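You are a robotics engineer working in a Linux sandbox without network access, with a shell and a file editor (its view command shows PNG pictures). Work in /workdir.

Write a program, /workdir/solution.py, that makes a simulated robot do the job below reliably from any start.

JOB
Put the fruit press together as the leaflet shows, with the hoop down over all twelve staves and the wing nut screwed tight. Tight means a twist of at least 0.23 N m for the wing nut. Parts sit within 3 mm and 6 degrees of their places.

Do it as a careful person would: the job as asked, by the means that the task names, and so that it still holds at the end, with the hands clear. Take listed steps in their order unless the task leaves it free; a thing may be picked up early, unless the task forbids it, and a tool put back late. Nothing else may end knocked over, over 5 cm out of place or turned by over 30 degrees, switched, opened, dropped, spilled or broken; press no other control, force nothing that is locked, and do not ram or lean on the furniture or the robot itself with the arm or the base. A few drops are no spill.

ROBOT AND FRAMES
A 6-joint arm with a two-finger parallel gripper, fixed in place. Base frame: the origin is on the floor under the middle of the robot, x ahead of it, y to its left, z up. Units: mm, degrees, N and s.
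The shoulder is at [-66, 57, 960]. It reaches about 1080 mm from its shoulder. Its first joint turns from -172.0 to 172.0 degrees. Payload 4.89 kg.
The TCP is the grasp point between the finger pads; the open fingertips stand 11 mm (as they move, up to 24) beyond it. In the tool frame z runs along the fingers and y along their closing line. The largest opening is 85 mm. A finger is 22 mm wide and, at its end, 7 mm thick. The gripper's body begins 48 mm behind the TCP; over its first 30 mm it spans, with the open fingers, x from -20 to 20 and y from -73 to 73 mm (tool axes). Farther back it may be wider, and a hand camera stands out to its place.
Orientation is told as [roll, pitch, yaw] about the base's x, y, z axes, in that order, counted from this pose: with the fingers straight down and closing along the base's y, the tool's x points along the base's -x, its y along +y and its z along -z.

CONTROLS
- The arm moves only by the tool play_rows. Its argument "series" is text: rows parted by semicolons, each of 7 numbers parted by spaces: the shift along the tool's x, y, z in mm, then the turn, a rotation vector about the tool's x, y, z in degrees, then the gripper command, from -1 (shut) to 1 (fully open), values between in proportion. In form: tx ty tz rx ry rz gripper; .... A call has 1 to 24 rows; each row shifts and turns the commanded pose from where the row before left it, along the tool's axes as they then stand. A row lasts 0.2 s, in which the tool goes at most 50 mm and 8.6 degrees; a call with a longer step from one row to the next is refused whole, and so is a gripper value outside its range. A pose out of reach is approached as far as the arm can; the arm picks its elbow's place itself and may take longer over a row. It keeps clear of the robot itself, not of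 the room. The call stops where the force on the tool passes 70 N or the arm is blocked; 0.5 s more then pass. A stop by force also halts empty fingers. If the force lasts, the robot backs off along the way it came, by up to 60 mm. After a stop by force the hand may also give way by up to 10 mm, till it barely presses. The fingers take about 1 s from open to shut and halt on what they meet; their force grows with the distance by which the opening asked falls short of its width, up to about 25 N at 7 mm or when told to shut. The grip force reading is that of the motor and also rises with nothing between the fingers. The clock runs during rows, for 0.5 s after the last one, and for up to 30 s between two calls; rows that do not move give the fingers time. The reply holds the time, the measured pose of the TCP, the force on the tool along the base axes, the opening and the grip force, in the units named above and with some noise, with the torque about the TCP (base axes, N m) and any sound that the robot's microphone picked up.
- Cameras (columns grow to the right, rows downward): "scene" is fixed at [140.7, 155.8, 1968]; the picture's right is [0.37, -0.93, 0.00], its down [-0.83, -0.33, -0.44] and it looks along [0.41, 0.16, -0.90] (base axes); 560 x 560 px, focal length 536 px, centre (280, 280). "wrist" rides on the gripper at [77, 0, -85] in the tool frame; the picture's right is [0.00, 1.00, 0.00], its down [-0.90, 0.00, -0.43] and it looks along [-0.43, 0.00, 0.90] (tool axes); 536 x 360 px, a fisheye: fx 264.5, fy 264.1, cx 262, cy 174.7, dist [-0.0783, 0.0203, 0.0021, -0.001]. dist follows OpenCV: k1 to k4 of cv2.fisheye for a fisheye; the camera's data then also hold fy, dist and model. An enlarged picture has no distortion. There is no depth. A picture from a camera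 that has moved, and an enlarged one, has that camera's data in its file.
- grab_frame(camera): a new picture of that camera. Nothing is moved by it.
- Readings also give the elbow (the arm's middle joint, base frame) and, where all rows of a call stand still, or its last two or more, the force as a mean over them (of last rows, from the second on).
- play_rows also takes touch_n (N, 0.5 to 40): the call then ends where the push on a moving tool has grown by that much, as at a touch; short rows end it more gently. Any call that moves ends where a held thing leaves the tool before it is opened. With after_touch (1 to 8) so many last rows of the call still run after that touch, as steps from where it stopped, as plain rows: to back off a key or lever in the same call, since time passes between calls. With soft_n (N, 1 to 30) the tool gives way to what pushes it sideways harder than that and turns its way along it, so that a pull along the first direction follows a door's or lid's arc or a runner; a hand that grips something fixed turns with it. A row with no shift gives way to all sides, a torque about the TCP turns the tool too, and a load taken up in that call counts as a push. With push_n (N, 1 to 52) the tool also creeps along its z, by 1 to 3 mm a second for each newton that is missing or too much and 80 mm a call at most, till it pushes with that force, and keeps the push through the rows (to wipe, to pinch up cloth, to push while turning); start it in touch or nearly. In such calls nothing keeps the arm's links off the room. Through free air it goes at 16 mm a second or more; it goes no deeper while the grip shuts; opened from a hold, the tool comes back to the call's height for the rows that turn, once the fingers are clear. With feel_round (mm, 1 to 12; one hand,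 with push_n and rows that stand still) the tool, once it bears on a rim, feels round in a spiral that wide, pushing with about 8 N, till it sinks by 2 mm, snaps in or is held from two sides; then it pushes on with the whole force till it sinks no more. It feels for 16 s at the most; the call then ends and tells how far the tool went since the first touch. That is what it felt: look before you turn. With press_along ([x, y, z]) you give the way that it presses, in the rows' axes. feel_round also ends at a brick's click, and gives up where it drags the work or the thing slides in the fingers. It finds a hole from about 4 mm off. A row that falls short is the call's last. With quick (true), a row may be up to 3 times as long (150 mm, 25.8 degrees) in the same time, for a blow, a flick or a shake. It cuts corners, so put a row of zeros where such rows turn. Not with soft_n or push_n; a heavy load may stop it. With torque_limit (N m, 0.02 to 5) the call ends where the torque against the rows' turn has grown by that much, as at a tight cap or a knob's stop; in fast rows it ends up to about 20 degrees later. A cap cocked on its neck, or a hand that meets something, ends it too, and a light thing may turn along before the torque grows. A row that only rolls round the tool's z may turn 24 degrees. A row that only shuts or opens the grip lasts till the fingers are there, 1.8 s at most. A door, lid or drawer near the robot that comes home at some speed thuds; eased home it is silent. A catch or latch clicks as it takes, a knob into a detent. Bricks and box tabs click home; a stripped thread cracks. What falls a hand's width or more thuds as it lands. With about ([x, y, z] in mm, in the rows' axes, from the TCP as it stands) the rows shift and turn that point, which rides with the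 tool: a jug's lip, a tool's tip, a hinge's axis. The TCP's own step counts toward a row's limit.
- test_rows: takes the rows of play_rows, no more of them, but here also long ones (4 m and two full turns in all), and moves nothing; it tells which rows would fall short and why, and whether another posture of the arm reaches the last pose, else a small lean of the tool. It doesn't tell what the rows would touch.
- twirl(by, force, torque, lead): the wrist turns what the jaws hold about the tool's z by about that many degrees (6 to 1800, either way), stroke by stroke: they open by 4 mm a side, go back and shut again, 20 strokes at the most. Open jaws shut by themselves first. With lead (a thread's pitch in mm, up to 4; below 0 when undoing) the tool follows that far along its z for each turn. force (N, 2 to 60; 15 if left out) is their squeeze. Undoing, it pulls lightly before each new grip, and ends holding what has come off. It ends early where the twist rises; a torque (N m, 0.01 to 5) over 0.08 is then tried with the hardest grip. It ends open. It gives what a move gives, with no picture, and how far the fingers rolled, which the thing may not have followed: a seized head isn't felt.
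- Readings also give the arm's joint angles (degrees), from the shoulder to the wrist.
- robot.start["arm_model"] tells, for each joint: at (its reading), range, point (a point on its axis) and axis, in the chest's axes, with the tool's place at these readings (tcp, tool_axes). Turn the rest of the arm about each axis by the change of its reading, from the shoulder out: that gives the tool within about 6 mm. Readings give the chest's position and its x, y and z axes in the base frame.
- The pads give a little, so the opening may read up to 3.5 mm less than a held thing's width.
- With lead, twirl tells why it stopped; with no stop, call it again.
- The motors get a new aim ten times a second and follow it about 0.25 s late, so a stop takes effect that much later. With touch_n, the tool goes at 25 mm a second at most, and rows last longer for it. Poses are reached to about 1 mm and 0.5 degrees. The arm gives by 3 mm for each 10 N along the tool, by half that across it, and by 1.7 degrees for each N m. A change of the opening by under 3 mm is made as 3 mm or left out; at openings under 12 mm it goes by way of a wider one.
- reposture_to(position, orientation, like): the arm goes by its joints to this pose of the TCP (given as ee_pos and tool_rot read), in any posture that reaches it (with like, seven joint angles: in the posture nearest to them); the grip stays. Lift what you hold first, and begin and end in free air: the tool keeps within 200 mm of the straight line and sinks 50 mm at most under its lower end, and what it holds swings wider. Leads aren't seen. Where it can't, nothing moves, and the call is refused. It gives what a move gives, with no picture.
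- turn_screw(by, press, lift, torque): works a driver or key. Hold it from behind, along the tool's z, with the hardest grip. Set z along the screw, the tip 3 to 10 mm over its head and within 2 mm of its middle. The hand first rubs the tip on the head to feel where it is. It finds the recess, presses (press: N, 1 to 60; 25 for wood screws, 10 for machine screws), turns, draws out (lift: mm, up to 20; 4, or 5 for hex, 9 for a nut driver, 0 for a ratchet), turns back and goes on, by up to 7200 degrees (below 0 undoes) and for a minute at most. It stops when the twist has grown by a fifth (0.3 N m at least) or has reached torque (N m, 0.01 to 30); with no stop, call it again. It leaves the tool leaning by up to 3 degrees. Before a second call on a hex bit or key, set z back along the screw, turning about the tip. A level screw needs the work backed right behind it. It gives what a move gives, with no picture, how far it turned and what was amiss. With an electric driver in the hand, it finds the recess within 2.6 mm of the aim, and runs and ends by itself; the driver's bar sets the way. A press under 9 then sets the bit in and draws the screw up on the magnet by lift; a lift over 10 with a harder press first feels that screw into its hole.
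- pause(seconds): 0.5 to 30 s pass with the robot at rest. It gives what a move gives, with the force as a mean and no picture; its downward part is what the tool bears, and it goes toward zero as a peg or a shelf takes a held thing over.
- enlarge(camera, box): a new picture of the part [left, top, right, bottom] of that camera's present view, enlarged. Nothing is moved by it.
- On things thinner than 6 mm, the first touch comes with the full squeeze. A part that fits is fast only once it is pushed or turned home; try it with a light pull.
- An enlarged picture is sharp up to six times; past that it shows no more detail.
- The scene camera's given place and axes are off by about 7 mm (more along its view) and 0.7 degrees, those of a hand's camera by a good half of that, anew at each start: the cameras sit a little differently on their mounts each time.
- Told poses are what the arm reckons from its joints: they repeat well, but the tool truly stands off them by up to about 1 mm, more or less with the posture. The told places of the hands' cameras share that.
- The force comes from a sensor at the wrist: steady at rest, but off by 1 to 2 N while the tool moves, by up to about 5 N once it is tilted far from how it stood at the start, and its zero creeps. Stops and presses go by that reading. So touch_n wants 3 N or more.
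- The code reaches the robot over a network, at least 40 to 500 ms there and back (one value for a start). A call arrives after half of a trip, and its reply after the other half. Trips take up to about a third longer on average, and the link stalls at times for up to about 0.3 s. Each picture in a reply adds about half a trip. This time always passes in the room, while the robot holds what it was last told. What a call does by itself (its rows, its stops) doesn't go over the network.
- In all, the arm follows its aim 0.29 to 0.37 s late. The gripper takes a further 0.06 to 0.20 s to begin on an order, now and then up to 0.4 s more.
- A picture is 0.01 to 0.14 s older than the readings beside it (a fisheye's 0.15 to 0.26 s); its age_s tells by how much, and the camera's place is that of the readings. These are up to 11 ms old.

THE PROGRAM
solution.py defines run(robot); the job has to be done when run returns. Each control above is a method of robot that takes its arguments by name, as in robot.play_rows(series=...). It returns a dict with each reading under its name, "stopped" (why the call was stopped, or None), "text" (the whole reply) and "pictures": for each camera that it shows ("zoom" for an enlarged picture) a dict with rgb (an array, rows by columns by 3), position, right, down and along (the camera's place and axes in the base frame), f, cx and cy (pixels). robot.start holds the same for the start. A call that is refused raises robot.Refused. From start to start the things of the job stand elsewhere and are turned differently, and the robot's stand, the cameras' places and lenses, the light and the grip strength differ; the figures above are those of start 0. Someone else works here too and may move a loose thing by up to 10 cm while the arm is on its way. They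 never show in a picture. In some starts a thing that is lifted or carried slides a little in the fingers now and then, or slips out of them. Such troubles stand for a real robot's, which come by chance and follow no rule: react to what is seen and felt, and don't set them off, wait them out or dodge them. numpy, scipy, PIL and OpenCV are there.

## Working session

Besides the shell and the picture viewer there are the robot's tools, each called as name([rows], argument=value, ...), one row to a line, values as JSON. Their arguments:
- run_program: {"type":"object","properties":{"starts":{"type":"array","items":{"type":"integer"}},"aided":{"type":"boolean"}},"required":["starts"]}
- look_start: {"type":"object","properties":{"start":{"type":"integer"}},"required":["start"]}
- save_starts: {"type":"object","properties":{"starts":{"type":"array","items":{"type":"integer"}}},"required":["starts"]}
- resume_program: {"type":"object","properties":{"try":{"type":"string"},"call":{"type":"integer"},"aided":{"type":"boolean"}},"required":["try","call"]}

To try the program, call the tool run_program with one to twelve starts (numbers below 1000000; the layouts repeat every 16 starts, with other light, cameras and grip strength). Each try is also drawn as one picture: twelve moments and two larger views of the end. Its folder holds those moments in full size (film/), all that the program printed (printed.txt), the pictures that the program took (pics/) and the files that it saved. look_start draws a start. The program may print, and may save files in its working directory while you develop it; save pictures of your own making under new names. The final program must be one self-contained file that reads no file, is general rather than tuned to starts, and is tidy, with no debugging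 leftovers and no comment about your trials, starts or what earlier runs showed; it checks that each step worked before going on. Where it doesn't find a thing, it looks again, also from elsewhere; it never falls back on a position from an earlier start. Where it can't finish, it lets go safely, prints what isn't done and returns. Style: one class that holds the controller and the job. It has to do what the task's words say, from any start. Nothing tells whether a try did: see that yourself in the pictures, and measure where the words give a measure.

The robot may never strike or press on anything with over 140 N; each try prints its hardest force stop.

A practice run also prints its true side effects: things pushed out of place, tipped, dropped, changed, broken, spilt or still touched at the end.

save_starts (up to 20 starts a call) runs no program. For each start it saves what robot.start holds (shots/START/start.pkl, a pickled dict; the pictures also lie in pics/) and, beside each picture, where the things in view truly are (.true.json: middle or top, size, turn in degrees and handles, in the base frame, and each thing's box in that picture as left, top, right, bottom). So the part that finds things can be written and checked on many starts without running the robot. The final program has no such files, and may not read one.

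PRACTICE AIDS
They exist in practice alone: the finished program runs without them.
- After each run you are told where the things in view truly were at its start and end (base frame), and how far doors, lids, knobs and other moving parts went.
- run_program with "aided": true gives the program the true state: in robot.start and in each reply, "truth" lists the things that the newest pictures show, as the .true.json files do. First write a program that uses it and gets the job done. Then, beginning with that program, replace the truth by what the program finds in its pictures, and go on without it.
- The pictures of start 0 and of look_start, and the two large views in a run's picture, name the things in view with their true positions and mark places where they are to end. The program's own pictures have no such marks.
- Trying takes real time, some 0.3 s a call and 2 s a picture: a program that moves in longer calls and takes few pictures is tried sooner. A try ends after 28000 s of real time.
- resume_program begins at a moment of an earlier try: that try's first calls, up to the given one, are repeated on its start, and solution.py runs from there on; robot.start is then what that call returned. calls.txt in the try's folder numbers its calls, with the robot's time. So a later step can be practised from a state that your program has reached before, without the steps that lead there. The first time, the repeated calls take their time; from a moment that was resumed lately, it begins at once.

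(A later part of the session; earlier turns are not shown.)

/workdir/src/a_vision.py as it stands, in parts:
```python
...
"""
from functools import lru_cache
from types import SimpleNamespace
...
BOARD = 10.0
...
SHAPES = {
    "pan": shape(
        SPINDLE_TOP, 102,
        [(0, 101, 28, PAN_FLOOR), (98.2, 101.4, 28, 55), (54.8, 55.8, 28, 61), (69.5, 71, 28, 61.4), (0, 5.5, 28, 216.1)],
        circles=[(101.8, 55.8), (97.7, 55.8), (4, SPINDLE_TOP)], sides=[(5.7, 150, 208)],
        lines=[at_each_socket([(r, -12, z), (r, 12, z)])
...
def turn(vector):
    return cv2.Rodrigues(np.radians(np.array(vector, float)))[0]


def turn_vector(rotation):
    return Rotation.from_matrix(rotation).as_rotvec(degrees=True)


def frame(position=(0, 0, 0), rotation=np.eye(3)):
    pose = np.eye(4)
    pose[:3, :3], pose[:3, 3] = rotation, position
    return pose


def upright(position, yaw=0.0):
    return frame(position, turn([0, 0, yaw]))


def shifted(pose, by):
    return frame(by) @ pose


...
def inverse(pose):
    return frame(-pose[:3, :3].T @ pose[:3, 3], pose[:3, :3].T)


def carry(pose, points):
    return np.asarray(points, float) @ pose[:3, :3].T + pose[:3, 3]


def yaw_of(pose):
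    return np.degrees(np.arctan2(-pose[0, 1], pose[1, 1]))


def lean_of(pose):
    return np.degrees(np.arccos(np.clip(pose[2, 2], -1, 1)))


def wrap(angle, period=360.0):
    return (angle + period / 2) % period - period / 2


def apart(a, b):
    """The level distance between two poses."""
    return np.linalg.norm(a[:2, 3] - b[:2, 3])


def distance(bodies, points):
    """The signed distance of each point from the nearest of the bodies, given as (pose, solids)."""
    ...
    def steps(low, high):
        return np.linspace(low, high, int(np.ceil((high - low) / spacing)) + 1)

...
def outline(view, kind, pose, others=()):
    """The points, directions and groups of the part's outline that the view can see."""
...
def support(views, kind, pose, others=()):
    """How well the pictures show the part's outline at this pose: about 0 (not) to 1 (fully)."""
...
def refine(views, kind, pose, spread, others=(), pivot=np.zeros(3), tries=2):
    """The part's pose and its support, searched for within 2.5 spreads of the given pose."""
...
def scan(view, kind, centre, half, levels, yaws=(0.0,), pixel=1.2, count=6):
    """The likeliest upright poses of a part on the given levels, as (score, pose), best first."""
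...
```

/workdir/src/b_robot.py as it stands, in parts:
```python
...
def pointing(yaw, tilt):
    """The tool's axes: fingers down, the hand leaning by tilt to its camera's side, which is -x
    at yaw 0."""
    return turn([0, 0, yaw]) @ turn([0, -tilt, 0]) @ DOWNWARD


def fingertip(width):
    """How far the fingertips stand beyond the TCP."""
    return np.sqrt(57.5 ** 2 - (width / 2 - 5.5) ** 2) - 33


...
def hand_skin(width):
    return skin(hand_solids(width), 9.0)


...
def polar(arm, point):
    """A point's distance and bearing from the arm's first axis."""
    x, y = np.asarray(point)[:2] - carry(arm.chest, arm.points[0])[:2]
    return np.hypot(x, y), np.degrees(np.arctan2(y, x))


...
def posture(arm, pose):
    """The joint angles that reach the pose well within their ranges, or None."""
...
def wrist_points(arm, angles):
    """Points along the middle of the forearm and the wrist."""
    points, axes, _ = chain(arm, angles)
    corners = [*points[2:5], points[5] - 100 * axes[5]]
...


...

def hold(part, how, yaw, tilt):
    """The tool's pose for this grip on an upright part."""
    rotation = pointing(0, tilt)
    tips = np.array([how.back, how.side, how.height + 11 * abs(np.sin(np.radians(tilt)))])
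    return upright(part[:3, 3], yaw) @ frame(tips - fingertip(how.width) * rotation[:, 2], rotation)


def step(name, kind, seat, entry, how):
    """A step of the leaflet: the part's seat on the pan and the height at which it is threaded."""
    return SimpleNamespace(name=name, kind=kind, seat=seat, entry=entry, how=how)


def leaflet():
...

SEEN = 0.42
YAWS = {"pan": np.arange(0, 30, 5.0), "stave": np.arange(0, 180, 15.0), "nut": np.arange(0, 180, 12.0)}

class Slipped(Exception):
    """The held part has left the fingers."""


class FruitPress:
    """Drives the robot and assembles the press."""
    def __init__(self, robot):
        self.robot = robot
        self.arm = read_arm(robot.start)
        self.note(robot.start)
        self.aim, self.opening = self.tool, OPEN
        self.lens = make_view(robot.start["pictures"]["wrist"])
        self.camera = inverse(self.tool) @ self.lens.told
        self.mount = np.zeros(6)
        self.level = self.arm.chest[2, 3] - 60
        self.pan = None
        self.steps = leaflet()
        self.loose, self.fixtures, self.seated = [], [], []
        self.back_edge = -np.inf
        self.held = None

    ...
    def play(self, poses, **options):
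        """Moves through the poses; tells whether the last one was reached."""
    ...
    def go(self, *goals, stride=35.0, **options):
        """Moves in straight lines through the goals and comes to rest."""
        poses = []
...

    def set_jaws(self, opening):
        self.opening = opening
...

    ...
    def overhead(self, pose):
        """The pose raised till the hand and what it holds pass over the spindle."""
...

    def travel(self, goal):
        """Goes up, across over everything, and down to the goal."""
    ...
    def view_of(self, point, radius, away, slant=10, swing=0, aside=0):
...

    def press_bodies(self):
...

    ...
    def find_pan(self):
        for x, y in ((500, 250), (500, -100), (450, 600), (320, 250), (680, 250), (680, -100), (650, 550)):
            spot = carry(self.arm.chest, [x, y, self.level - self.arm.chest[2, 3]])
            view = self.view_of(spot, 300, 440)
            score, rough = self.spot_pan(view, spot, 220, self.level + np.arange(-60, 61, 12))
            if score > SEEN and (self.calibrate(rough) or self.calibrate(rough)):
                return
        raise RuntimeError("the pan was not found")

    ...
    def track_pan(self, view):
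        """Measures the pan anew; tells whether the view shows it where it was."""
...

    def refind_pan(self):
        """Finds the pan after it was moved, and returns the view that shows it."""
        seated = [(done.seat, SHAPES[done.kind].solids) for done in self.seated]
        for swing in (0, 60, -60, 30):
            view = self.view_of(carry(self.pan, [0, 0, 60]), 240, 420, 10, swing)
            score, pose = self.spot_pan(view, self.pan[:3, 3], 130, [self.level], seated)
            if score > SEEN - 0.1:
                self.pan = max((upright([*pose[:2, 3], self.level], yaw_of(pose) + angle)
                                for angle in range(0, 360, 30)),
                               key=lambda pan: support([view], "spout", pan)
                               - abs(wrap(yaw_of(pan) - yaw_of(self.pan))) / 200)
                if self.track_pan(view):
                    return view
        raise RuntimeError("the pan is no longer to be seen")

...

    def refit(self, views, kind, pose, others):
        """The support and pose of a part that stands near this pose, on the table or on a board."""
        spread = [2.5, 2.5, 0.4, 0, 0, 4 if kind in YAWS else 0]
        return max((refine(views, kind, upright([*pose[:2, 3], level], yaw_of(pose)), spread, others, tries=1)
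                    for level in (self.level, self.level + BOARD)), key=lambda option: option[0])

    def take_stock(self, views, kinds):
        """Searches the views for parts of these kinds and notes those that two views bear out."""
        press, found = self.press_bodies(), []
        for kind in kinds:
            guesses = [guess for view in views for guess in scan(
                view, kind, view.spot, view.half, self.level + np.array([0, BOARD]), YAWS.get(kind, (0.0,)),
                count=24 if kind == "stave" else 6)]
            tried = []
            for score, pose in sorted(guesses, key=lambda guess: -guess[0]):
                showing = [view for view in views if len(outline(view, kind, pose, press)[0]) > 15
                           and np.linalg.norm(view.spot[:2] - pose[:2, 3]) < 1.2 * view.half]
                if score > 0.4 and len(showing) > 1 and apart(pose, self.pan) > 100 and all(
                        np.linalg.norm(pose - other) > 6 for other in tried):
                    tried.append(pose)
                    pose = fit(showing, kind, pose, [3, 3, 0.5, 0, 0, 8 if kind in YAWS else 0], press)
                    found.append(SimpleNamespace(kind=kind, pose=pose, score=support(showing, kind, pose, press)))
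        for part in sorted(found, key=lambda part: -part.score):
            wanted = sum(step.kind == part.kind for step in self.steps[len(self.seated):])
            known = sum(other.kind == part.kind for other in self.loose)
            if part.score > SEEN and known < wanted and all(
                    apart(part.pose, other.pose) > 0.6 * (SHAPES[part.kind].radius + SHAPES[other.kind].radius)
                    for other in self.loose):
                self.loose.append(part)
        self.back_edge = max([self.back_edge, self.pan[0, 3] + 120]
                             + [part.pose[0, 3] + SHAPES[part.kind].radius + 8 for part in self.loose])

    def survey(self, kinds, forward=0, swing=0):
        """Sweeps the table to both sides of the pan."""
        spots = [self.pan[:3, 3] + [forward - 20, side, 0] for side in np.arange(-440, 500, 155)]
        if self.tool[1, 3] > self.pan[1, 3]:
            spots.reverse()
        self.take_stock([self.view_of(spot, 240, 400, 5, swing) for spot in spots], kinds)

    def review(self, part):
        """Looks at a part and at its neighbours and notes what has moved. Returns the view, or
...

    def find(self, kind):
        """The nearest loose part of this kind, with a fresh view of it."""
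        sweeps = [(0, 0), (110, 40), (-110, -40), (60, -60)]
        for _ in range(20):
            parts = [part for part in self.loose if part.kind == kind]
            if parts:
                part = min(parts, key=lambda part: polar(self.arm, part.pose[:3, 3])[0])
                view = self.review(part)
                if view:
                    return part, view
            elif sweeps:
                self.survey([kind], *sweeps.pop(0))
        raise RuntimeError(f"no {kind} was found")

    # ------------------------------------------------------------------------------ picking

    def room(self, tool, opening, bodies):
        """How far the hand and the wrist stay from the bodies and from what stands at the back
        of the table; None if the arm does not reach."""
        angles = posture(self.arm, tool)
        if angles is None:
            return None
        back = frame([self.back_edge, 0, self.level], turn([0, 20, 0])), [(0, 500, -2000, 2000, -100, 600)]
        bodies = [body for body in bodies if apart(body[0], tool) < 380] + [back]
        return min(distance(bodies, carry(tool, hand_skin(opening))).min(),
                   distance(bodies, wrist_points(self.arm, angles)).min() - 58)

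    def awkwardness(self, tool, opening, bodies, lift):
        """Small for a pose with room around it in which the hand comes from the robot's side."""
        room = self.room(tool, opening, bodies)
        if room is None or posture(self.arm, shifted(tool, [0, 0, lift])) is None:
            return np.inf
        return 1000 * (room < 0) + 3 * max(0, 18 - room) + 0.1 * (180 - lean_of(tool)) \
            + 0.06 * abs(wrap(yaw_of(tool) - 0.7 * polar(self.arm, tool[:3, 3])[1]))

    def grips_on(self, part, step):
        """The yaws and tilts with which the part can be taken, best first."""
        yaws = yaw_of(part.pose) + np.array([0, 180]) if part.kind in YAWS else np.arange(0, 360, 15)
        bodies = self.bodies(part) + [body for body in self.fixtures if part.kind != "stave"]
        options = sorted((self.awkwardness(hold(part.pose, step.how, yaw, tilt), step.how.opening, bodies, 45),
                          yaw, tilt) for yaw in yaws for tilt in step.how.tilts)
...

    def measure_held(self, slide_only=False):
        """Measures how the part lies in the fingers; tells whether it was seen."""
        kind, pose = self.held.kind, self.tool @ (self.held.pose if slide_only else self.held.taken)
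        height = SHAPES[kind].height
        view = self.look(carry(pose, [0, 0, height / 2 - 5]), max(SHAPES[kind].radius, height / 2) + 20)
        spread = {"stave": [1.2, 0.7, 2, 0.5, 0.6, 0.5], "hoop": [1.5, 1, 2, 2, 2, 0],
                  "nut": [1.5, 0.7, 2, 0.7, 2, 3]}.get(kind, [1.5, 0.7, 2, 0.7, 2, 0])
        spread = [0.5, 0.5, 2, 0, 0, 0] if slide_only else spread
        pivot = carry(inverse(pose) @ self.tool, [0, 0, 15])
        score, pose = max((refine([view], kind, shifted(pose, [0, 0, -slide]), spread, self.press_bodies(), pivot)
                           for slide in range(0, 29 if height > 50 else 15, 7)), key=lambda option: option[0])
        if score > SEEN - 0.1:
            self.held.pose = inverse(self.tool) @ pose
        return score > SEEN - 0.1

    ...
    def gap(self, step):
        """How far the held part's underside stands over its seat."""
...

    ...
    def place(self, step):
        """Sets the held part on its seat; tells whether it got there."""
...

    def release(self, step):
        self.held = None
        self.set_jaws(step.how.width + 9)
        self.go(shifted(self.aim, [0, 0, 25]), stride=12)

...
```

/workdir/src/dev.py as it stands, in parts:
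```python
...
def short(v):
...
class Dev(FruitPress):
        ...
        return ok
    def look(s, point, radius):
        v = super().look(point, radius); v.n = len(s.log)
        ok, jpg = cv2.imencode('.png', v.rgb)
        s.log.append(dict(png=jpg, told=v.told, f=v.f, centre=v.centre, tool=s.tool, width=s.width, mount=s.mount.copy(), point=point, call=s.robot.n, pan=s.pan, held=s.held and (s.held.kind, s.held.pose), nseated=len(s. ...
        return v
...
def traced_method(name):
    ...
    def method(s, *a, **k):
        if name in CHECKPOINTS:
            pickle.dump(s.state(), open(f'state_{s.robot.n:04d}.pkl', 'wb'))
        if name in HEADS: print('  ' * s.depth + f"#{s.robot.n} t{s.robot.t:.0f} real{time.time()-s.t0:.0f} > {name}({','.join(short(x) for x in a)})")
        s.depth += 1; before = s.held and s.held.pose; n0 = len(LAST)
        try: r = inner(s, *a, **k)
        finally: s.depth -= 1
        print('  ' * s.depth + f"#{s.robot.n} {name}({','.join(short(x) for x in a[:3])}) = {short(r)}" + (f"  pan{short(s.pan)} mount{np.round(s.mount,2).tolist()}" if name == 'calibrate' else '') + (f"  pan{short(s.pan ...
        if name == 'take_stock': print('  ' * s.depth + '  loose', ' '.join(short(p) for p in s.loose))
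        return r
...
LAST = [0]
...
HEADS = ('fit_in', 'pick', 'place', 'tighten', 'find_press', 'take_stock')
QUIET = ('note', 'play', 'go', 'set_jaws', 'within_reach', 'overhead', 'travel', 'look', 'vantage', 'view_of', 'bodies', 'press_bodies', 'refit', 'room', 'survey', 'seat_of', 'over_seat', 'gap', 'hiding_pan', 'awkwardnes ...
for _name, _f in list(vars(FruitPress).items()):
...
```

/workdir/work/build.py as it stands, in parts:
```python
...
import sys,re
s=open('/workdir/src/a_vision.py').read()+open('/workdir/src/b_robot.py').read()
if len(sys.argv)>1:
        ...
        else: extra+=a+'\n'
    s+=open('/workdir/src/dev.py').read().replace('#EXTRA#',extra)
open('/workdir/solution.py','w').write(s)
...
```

```bash
cd /workdir && cp src/b_robot.py work/b_robot_v1.py && python - <<'E'
s=open('src/b_robot.py').read()
def sub(old,new,cnt=1):
    global s
    assert s.count(old)>=1,old
    s=s.replace(old,new) if cnt==0 else s.replace(old,new,cnt)
def between(a,b,new):
    global s
    i=s.index(a); j=s.index(b,i) if b else len(s)
    s=s[:i]+new+s[j:]

between('def hold(part','def step(','''def hold(part, how, yaw, tilt):
    """The tool's pose for this grip on a part; the yaw counts from the part's own."""
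    rotation = pointing(0, tilt)
    tips = np.array([how.back, how.side, how.height + 11 * abs(np.sin(np.radians(tilt)))])
    return part @ upright([0, 0, 0], yaw) @ frame(tips - fingertip(how.width) * rotation[:, 2], rotation)


''')
between('SEEN = 0.42','class Slipped','''def wall(x, y, z, half_width):
    """A body that leans back from a line on the table, as the leaflet does."""
    return frame([x, y, z], turn([0, 20, 0])), [(0, 500, -half_width, half_width, -100, 600)]


SEEN, LIKELY = 0.42, 0.32
TIGHT = 0.45
SMALL = ("block", "washer", "nut")
YAWS = {"pan": np.arange(0, 30, 5.0), "stave": np.arange(0, 180, 15.0), "nut": np.arange(0, 180, 12.0)}
RACK_RAILS, RACK_BOARD = (-30, 30, -14, 14, 0, 18), (-40, 40, -64, 64, -BOARD, 0)


class Stuck(Exception):
    """The job cannot go on."""


''')
sub('raise RuntimeError','raise Stuck',0)
sub('SEEN - 0.1','LIKELY',0)
sub('''        self.loose, self.fixtures, self.seated = [], [], []
        self.back_edge = -np.inf
''','''        self.loose, self.seated = [], []
        self.rack, self.leaflet = [], None
''')
between('    def refit(self','    def survey(','''    def refit(self, views, kind, pose, others):
        """The support and pose of a part near this pose: on the table, on a board or, if it is
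        small, leaning on a board's edge."""
        twist = 4 if kind in YAWS else 0
        flat = [upright([*pose[:2, 3], self.level + rise], yaw_of(pose)) for rise in (0, BOARD, BOARD / 2)]
        options = [refine(views, kind, start, [2.5, 2.5, 0.4, 0, 0, twist], others, tries=1) for start in flat[:2]]
        if kind in SMALL and max(option[0] for option in options) < 0.7:
            score, leaning = refine(views, kind, pose if lean_of(pose) > 3 else flat[2], [2, 2, 2, 8, 8, twist],
                                    others, np.array([0, 0, SHAPES[kind].height]))
            if lean_of(leaning) > 5:
                options.append((score - 0.06, leaning))
        return max(options, key=lambda option: option[0])

    def take_stock(self, views, kinds):
        """Searches the views for parts of these kinds and notes those that two views bear out."""
        press, found = self.press_bodies(), []
        for kind in kinds:
            guesses = [guess for view in views for guess in scan(
                view, kind, view.spot, view.half, self.level + np.array([0, BOARD]), YAWS.get(kind, (0.0,)),
                count=24 if kind == "stave" else 6)]
            tried = []
            for score, pose in sorted(guesses, key=lambda guess: -guess[0]):
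                showing = [view for view in views if len(outline(view, kind, pose, press)[0]) > 15
                           and np.linalg.norm(view.spot[:2] - pose[:2, 3]) < 1.2 * view.half]
                if score > 0.38 and len(showing) > 1 and apart(pose, self.pan) > 100 and all(
                        apart(pose, other) > 5 for other in tried) and all(
                        part.score < 0.55 or not overlap(part, kind, pose) for part in found + self.loose):
                    tried.append(pose)
                    score, pose = self.refit(showing, kind, pose, press)
                    found.append(SimpleNamespace(kind=kind, pose=pose, score=score, balked=[]))
        for part in sorted(found, key=lambda part: -part.score):
            wanted = sum(step.kind == part.kind for step in self.steps[len(self.seated):])
            known = sum(other.kind == part.kind for other in self.loose)
            if part.score > LIKELY and known < wanted and not any(
                    overlap(other, part.kind, part.pose) for other in self.loose):
                self.loose.append(part)

''')
sub('''def wall(x''','''def overlap(part, kind, pose):
    """Whether a part of this kind and pose would stand where a known part does."""
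    return apart(part.pose, pose) < 0.6 * (SHAPES[part.kind].radius + SHAPES[kind].radius)


def wall(x''')
between('    def find(self','    def measure_held(','''    def find(self, kind):
        """The nearest loose part of this kind, with a fresh view of it."""
        sweeps = [(0, 0), (110, 40), (-110, -40), (60, -60)]
        for _ in range(20):
            parts = [part for part in self.loose if part.kind == kind]
            if parts:
                part = min(parts, key=lambda part: polar(self.arm, part.pose[:3, 3])[0])
                view = self.review(part)
                if view:
                    return part, view
            elif sweeps:
                self.survey([kind], *sweeps.pop(0))
        raise Stuck(f"no {kind} was found")

    def note_surroundings(self):
        """Notes the staves' rack and the leaflet, which stands behind the pan and the rack."""
        self.rack = [part.pose for part in self.loose if part.kind == "stave"]
        edge = max([self.pan[0, 3] + 120] + [pose[0, 3] + 55 for pose in self.rack])
        self.leaflet = wall(edge, self.pan[1, 3], self.level, 235)

    # ------------------------------------------------------------------------------ picking

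    def room(self, tool, opening, bodies):
        """How far the hand and the wrist stay from the bodies; None if the arm does not reach."""
        angles = posture(self.arm, tool)
        if angles is None:
            return None
        bodies = [body for body in bodies if apart(body[0], tool) < 380] + [self.leaflet]
        hand = carry(tool, hand_skin(opening))
        return min(distance(bodies, hand).min(), distance(bodies, wrist_points(self.arm, angles)).min() - 58,
                   np.inf if hand[:, 2].min() > self.level else hand[:, 2].min() - self.level)

    def awkwardness(self, tool, opening, bodies, lift):
        """Small for a pose with room around it in which the hand comes from the robot's side."""
        room = self.room(tool, opening, bodies)
        if room is None or posture(self.arm, shifted(tool, [0, 0, lift])) is None:
            return np.inf
        return 1000 * (room < 0) + 3 * max(0, 18 - room) + 0.1 * (180 - lean_of(tool)) \\
            + 0.06 * abs(wrap(yaw_of(tool) - 0.7 * polar(self.arm, tool[:3, 3])[1]))

    def obstacles(self, part):
        """What the hand has to keep off when it takes this part."""
        x, y, z = part.pose[:3, 3]
        behind = wall(max(self.leaflet[0][0, 3], x + SHAPES[part.kind].radius + 8), y, self.level, 2000)
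        rack = [RACK_RAILS] + [RACK_BOARD] * int(z < self.level + 2)
        return self.bodies(part) + [behind] + [(pose, rack) for pose in self.rack if part.kind != "stave"]

    def best_grip(self, part, how):
        """The yaw and tilt with which the part is best taken; yaws that failed on it are avoided."""
        bodies = self.obstacles(part)
        cost, yaw, tilt = min(
            (self.awkwardness(hold(part.pose, how, yaw, tilt), how.opening, bodies, 45)
             + 100 * sum(abs(wrap(yaw_of(part.pose) + yaw - failed, 180)) < 40 for failed in part.balked), yaw, tilt)
            for yaw in range(0, 360, 180 if part.kind in YAWS else 15) for tilt in how.tilts)
        if cost == np.inf:
            raise Stuck(f"the {part.kind} is out of reach")
        return yaw, tilt

    def grasp(self, part, how, yaw, tilt):
        """Comes down on the part from above, grips and lifts it; tells whether it is in the hand."""
        goal, above = hold(part.pose, how, yaw, tilt), [0, 0, SHAPES[part.kind].height - how.height + 12]
        self.go(shifted(goal, above))
        if not self.go(goal, touch_n=5) and self.tool[2, 3] < goal[2, 3] + 4:
            self.go(shifted(self.aim, [0, 0, 2]))
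        if self.tool[2, 3] < goal[2, 3] + 6.5:
            self.set_jaws(0)
            if abs(self.width - how.width + 1) < 3.5:
                self.loose = [other for other in self.loose if other is not part]
                taken = inverse(self.tool) @ part.pose
                self.held = SimpleNamespace(kind=part.kind, pose=taken, taken=taken, width=self.width, part=part)
                self.go(shifted(self.aim, [0, 0, 35]), stride=12)
                return True
            self.set_jaws(how.opening)
        part.balked.append(yaw_of(goal))
        self.go(shifted(self.aim, above))
        return False

    def pick(self, step):
        """Takes up a loose part for this step; tells whether it is in the hand."""
        how, model = step.how, SHAPES[step.kind]
        part, first_view = self.find(step.kind)
        yaw, tilt = self.best_grip(part, how)
        self.opening = how.opening
        self.travel(shifted(hold(part.pose, how, yaw, tilt), [0, 0, model.height - how.height + 25]))
        view = self.look(carry(part.pose, [0, 0, model.height / 2]), max(model.radius, model.height / 2) + 20)
        _, pose = self.refit([first_view, view], step.kind, part.pose, self.bodies(part))
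        if support([view], step.kind, pose, self.bodies(part)) < LIKELY:
            return False
        change = np.linalg.norm(turn_vector(part.pose[:3, :3].T @ pose[:3, :3]))
        part.pose = pose
        return change < 12 and self.grasp(part, how, yaw, tilt)

    def put_back(self):
        """Sets the held part down where it was taken from."""
        part, width = self.held.part, self.held.width
        goal = part.pose @ inverse(self.held.pose)
        self.travel(shifted(goal, [0, 0, 45]))
        self.go(shifted(goal, [0, 0, -5]), touch_n=5)
        self.release(width)
        self.loose.append(part)

    # ------------------------------------------------------------------------------ placing

    def over_seat(self, step, yaw, z):
        """The tool's pose that holds the part upright over its seat, with its underside at z."""
        return self.pan @ upright([*step.seat[:2, 3], z], yaw) @ inverse(self.held.pose)

    def seat_yaw(self, step):
        """How to turn the held part on the pan so that the hand has most room."""
        yaws = yaw_of(step.seat) + np.array([0, 180]) if step.kind == "stave" else np.arange(0, 360, 15)
        bodies = self.bodies()[len(self.seated) + 1:]
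        return min(yaws, key=lambda yaw: self.awkwardness(
            self.over_seat(step, yaw, step.seat[2, 3]), step.how.opening, bodies, step.entry - step.seat[2, 3] + 20))

''')
between('    def release(self',None,'''    def release(self, width):
        self.held = None
        self.set_jaws(width + 10)
        self.go(shifted(self.aim, [0, 0, 25]), stride=12)

    def locate(self, step):
        """Looks at the press; returns the pose of the step's part on or over its seat, or None."""
        tipping = {"stave": 1.0, "hoop": 2.0}.get(step.kind, 0)
        yaws = range(0, 180, 20) if step.kind == "nut" else [0]
        for swing in (0, 70, -70):
            view = self.view_of(carry(self.pan, [0, 0, 100]), 125, 300, 20, swing)
            if not self.track_pan(view):
                view = self.refind_pan()
            others = self.press_bodies()[:self.steps.index(step) + 1]
            score, pose = max((refine([view], step.kind, self.pan @ step.seat @ upright([0, 0, rise], yaw),
                                      [0.5, 0.5, 3, tipping, tipping, 4 * (len(yaws) > 1)], others)
                               for rise in (0, 12) for yaw in yaws), key=lambda option: option[0])
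            if score > SEEN:
                return pose
        return None

    def rise(self, step, pose):
        """How far a part with this pose stands over the step's seat."""
        return pose[2, 3] - (self.pan @ step.seat)[2, 3]

    def fit_in(self, step):
        """Brings a part to the step's seat and checks that it is there; the nut only to the thread."""
        stuck_high = None
        for _ in range(8):
            try:
                if not (self.retake(step, stuck_high) if stuck_high is not None else self.pick(step)):
                    stuck_high = None
                    continue
                if not self.place(step):
                    self.put_back()
                    continue
                self.release(step.how.width)
            except Slipped:
                self.opening = step.how.opening
            self.seated.append(step)
            stuck_high = self.locate(step)
            if stuck_high is not None and (step.kind == "nut" or self.rise(step, stuck_high) < 4):
                return stuck_high
            self.seated.pop()
        raise Stuck(f"the {step.name} could not be seated")

    # ----------------------------------------------------------------------------- the nut

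    def roll(self, angle, stride, goal=None, **options):
        """Rolls the hand about its own axis, clockwise from above if positive, on its way to goal."""
        count = int(np.ceil(abs(angle) / stride))
        places = np.linspace(self.aim[:3, 3], (self.aim if goal is None else goal)[:3, 3], count + 1)
        return self.play([frame(places[i], self.aim[:3, :3] @ turn([0, 0, angle * i / count]))
                          for i in range(1, count + 1)], **options)

    def spin(self, start, first_turn):
        """Turns the gripped nut on by half turns; tells whether it has met resistance."""
        for angle in [first_turn] + [180] * 7:
            if not self.roll(angle, 20, shifted(start, [0, 0, -2]), torque_limit=0.12):
                return True
            self.set_jaws(80)
            self.aim = frame(self.tool[:3, 3], self.aim[:3, :3])
            self.roll(-180, 23, start)
            self.set_jaws(0)
        return False

    def twist(self, idle, span):
        """Turns the gripped nut slowly on, the fingers coming to bear on its wings; tells whether
        it got tight within this span."""
        while span > 0:
            lack = TIGHT - (self.moment[2] - idle)
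            if lack < 0:
                return True
            angle = np.clip(1.5 + lack / 0.08, 2, 6)
            self.roll(angle, 2)
            span -= angle
        return False

    def tighten(self, step, nut):
        """Screws the nut down and twists it tight."""
        last_yaw = polar(self.arm, nut[:3, 3])[1] - 75
        snug = False
        for _ in range(10):
            down = self.rise(step, nut) < 4
            first_turn = (yaw_of(nut) - last_yaw) % 180
            start = hold(upright([*self.pan[:2, 3], self.level + step.seat[2, 3] + 4]),
                         step.how, last_yaw + first_turn, 0)
            self.opening = step.how.opening
            self.travel(shifted(start, [0, 0, 45]))
            self.go(start, touch_n=5)
            idle = self.moment[2]
            self.set_jaws(0)
            tight = False
            if snug and down:
                tight = self.twist(idle, first_turn + 90)
            elif snug:
                self.roll(first_turn - 210, 20, torque_limit=0.3)
                snug = False
            else:
                snug = self.spin(start, first_turn + 1)
            self.release(step.how.opening)
            nut = self.locate(step)
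            if nut is None:
                raise Stuck("the wing nut is no longer to be seen on the spindle")
            if tight and self.rise(step, nut) < 4:
                return
        raise Stuck("the wing nut did not get tight")

    # ----------------------------------------------------------------------------- the job

    def withdraw(self):
        """Puts down what is still held, and takes the open hand up and clear of the press."""
        with suppress(Slipped, self.robot.Refused):
            if self.held:
                self.put_back()
        self.held, self.opening = None, max(self.width, self.opening)
        self.go(shifted(self.overhead(self.aim), [0, 0, 30]))

    def assemble(self):
        try:
            if self.pan is None:
                self.find_pan()
                self.survey(dict.fromkeys(step.kind for step in self.steps))
                self.note_surroundings()
            for step in self.steps[len(self.seated):]:
                pose = self.fit_in(step)
            self.tighten(self.steps[-1], pose)
            print("The press is assembled and its wing nut is tight.")
        except (Stuck, self.robot.Refused) as trouble:
            undone = [step.name for step in self.steps[len(self.seated):]] + ["tightening the wing nut"]
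            print(f"Stopped: {trouble}. Not done: {', '.join(undone)}.")
        self.withdraw()


def run(robot):
    FruitPress(robot).assemble()
''')
sub('''    def rise(self, step, pose):''','''    def retake(self, step, pose):
        """Takes hold of a part that has stuck over its seat; tells whether it is in the hand."""
        part = SimpleNamespace(kind=step.kind, pose=pose, score=1.0, balked=[])
        yaw, tilt = self.best_grip(part, step.how)
        self.opening = step.how.width + 10
        self.travel(shifted(hold(pose, step.how, yaw, tilt), [0, 0, SHAPES[step.kind].height + 25]))
        return self.grasp(part, step.how, yaw, tilt)

    def rise(self, step, pose):''')
sub('self.steps.index(step) + 1]','len(self.seated)]')
sub('''"nut": [1.5, 0.7, 2, 0.7, 2, 3]}''','''"nut": [1.5, 0.7, 2, 1, 2, 3]}''')
open('src/b_robot.py','w').write(s)
a=open('src/a_vision.py').read()
a=a.replace('from functools import lru_cache','from contextlib import suppress\nfrom functools import lru_cache')
open('src/a_vision.py','w').write(a)
d=open('src/dev.py').read()
d=d.replace("'awkwardness', 'measure_pan')","'awkwardness', 'measure_pan', 'obstacles', 'rise', 'roll', 'assemble', 'note_surroundings')")
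d=d.replace("""(f" gap{s.gap(a[0]):.1f}" if name == 'lower' and s.held else ''))""","""(f" gap{s.gap(a[0]):.1f}" if name == 'lower' and s.held else '') + (f" s{max(LAST[-2:] if a[0].kind != 'nut' else LAST[-18:]):.2f} rel{short(inverse(s.pan @ a[0].seat) @ r)}" if name == 'locate' and r is not None else '') + (f" Mz{s.moment[2]:.2f} {short(s.tool)}" if name in ('twist', 'spin') else '') + (f" w{s.width}" if name == 'grasp' else ''))""")
d=d.replace("""    def look(s, point""","""    def refit(s, views, kind, pose, others):
        r = super().refit(views, kind, pose, others)
        if len(views) == 2 and not hasattr(views[1], 'spot'): print('  ' * s.depth + f"refit {kind} {short(pose)} -> {short(r[1])} s{r[0]:.2f} near {support(views[1:], kind, r[1], others):.2f} view{views[1].n}")
        return r
    def look(s, point""")
open('src/dev.py','w').write(d)
E
cat > work/x_surv.py <<'E'
def MAIN(d):
    d.find_pan(); d.survey(dict.fromkeys(step.kind for step in d.steps)); d.note_surroundings()
    for part in [p for p in d.loose if p.kind in SMALL and (p.kind != 'block' or p.pose[1, 3] > d.pan[1, 3])]:
        step = [s for s in d.steps if s.kind == part.kind][0]; how, model = step.how, SHAPES[step.kind]
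        first_view = d.review(part)
        if not first_view: continue
        keep = d.loose; d.loose = [p for p in keep if p.kind in SMALL]
        yaw, tilt = d.best_grip(part, how)
        tool = hold(part.pose, how, yaw, tilt); print('   ROOM', round(d.room(tool, how.opening, d.obstacles(part)), 1), short(tool))
        d.loose = keep
        view = d.view_of(carry(part.pose, [0, 0, 10]), 45, 300, 30, -40); del view.spot
        d.refit([first_view, view], step.kind, part.pose, d.bodies(part))
E
python work/build.py dev work/x_surv.py
```

```text
(no output)
```

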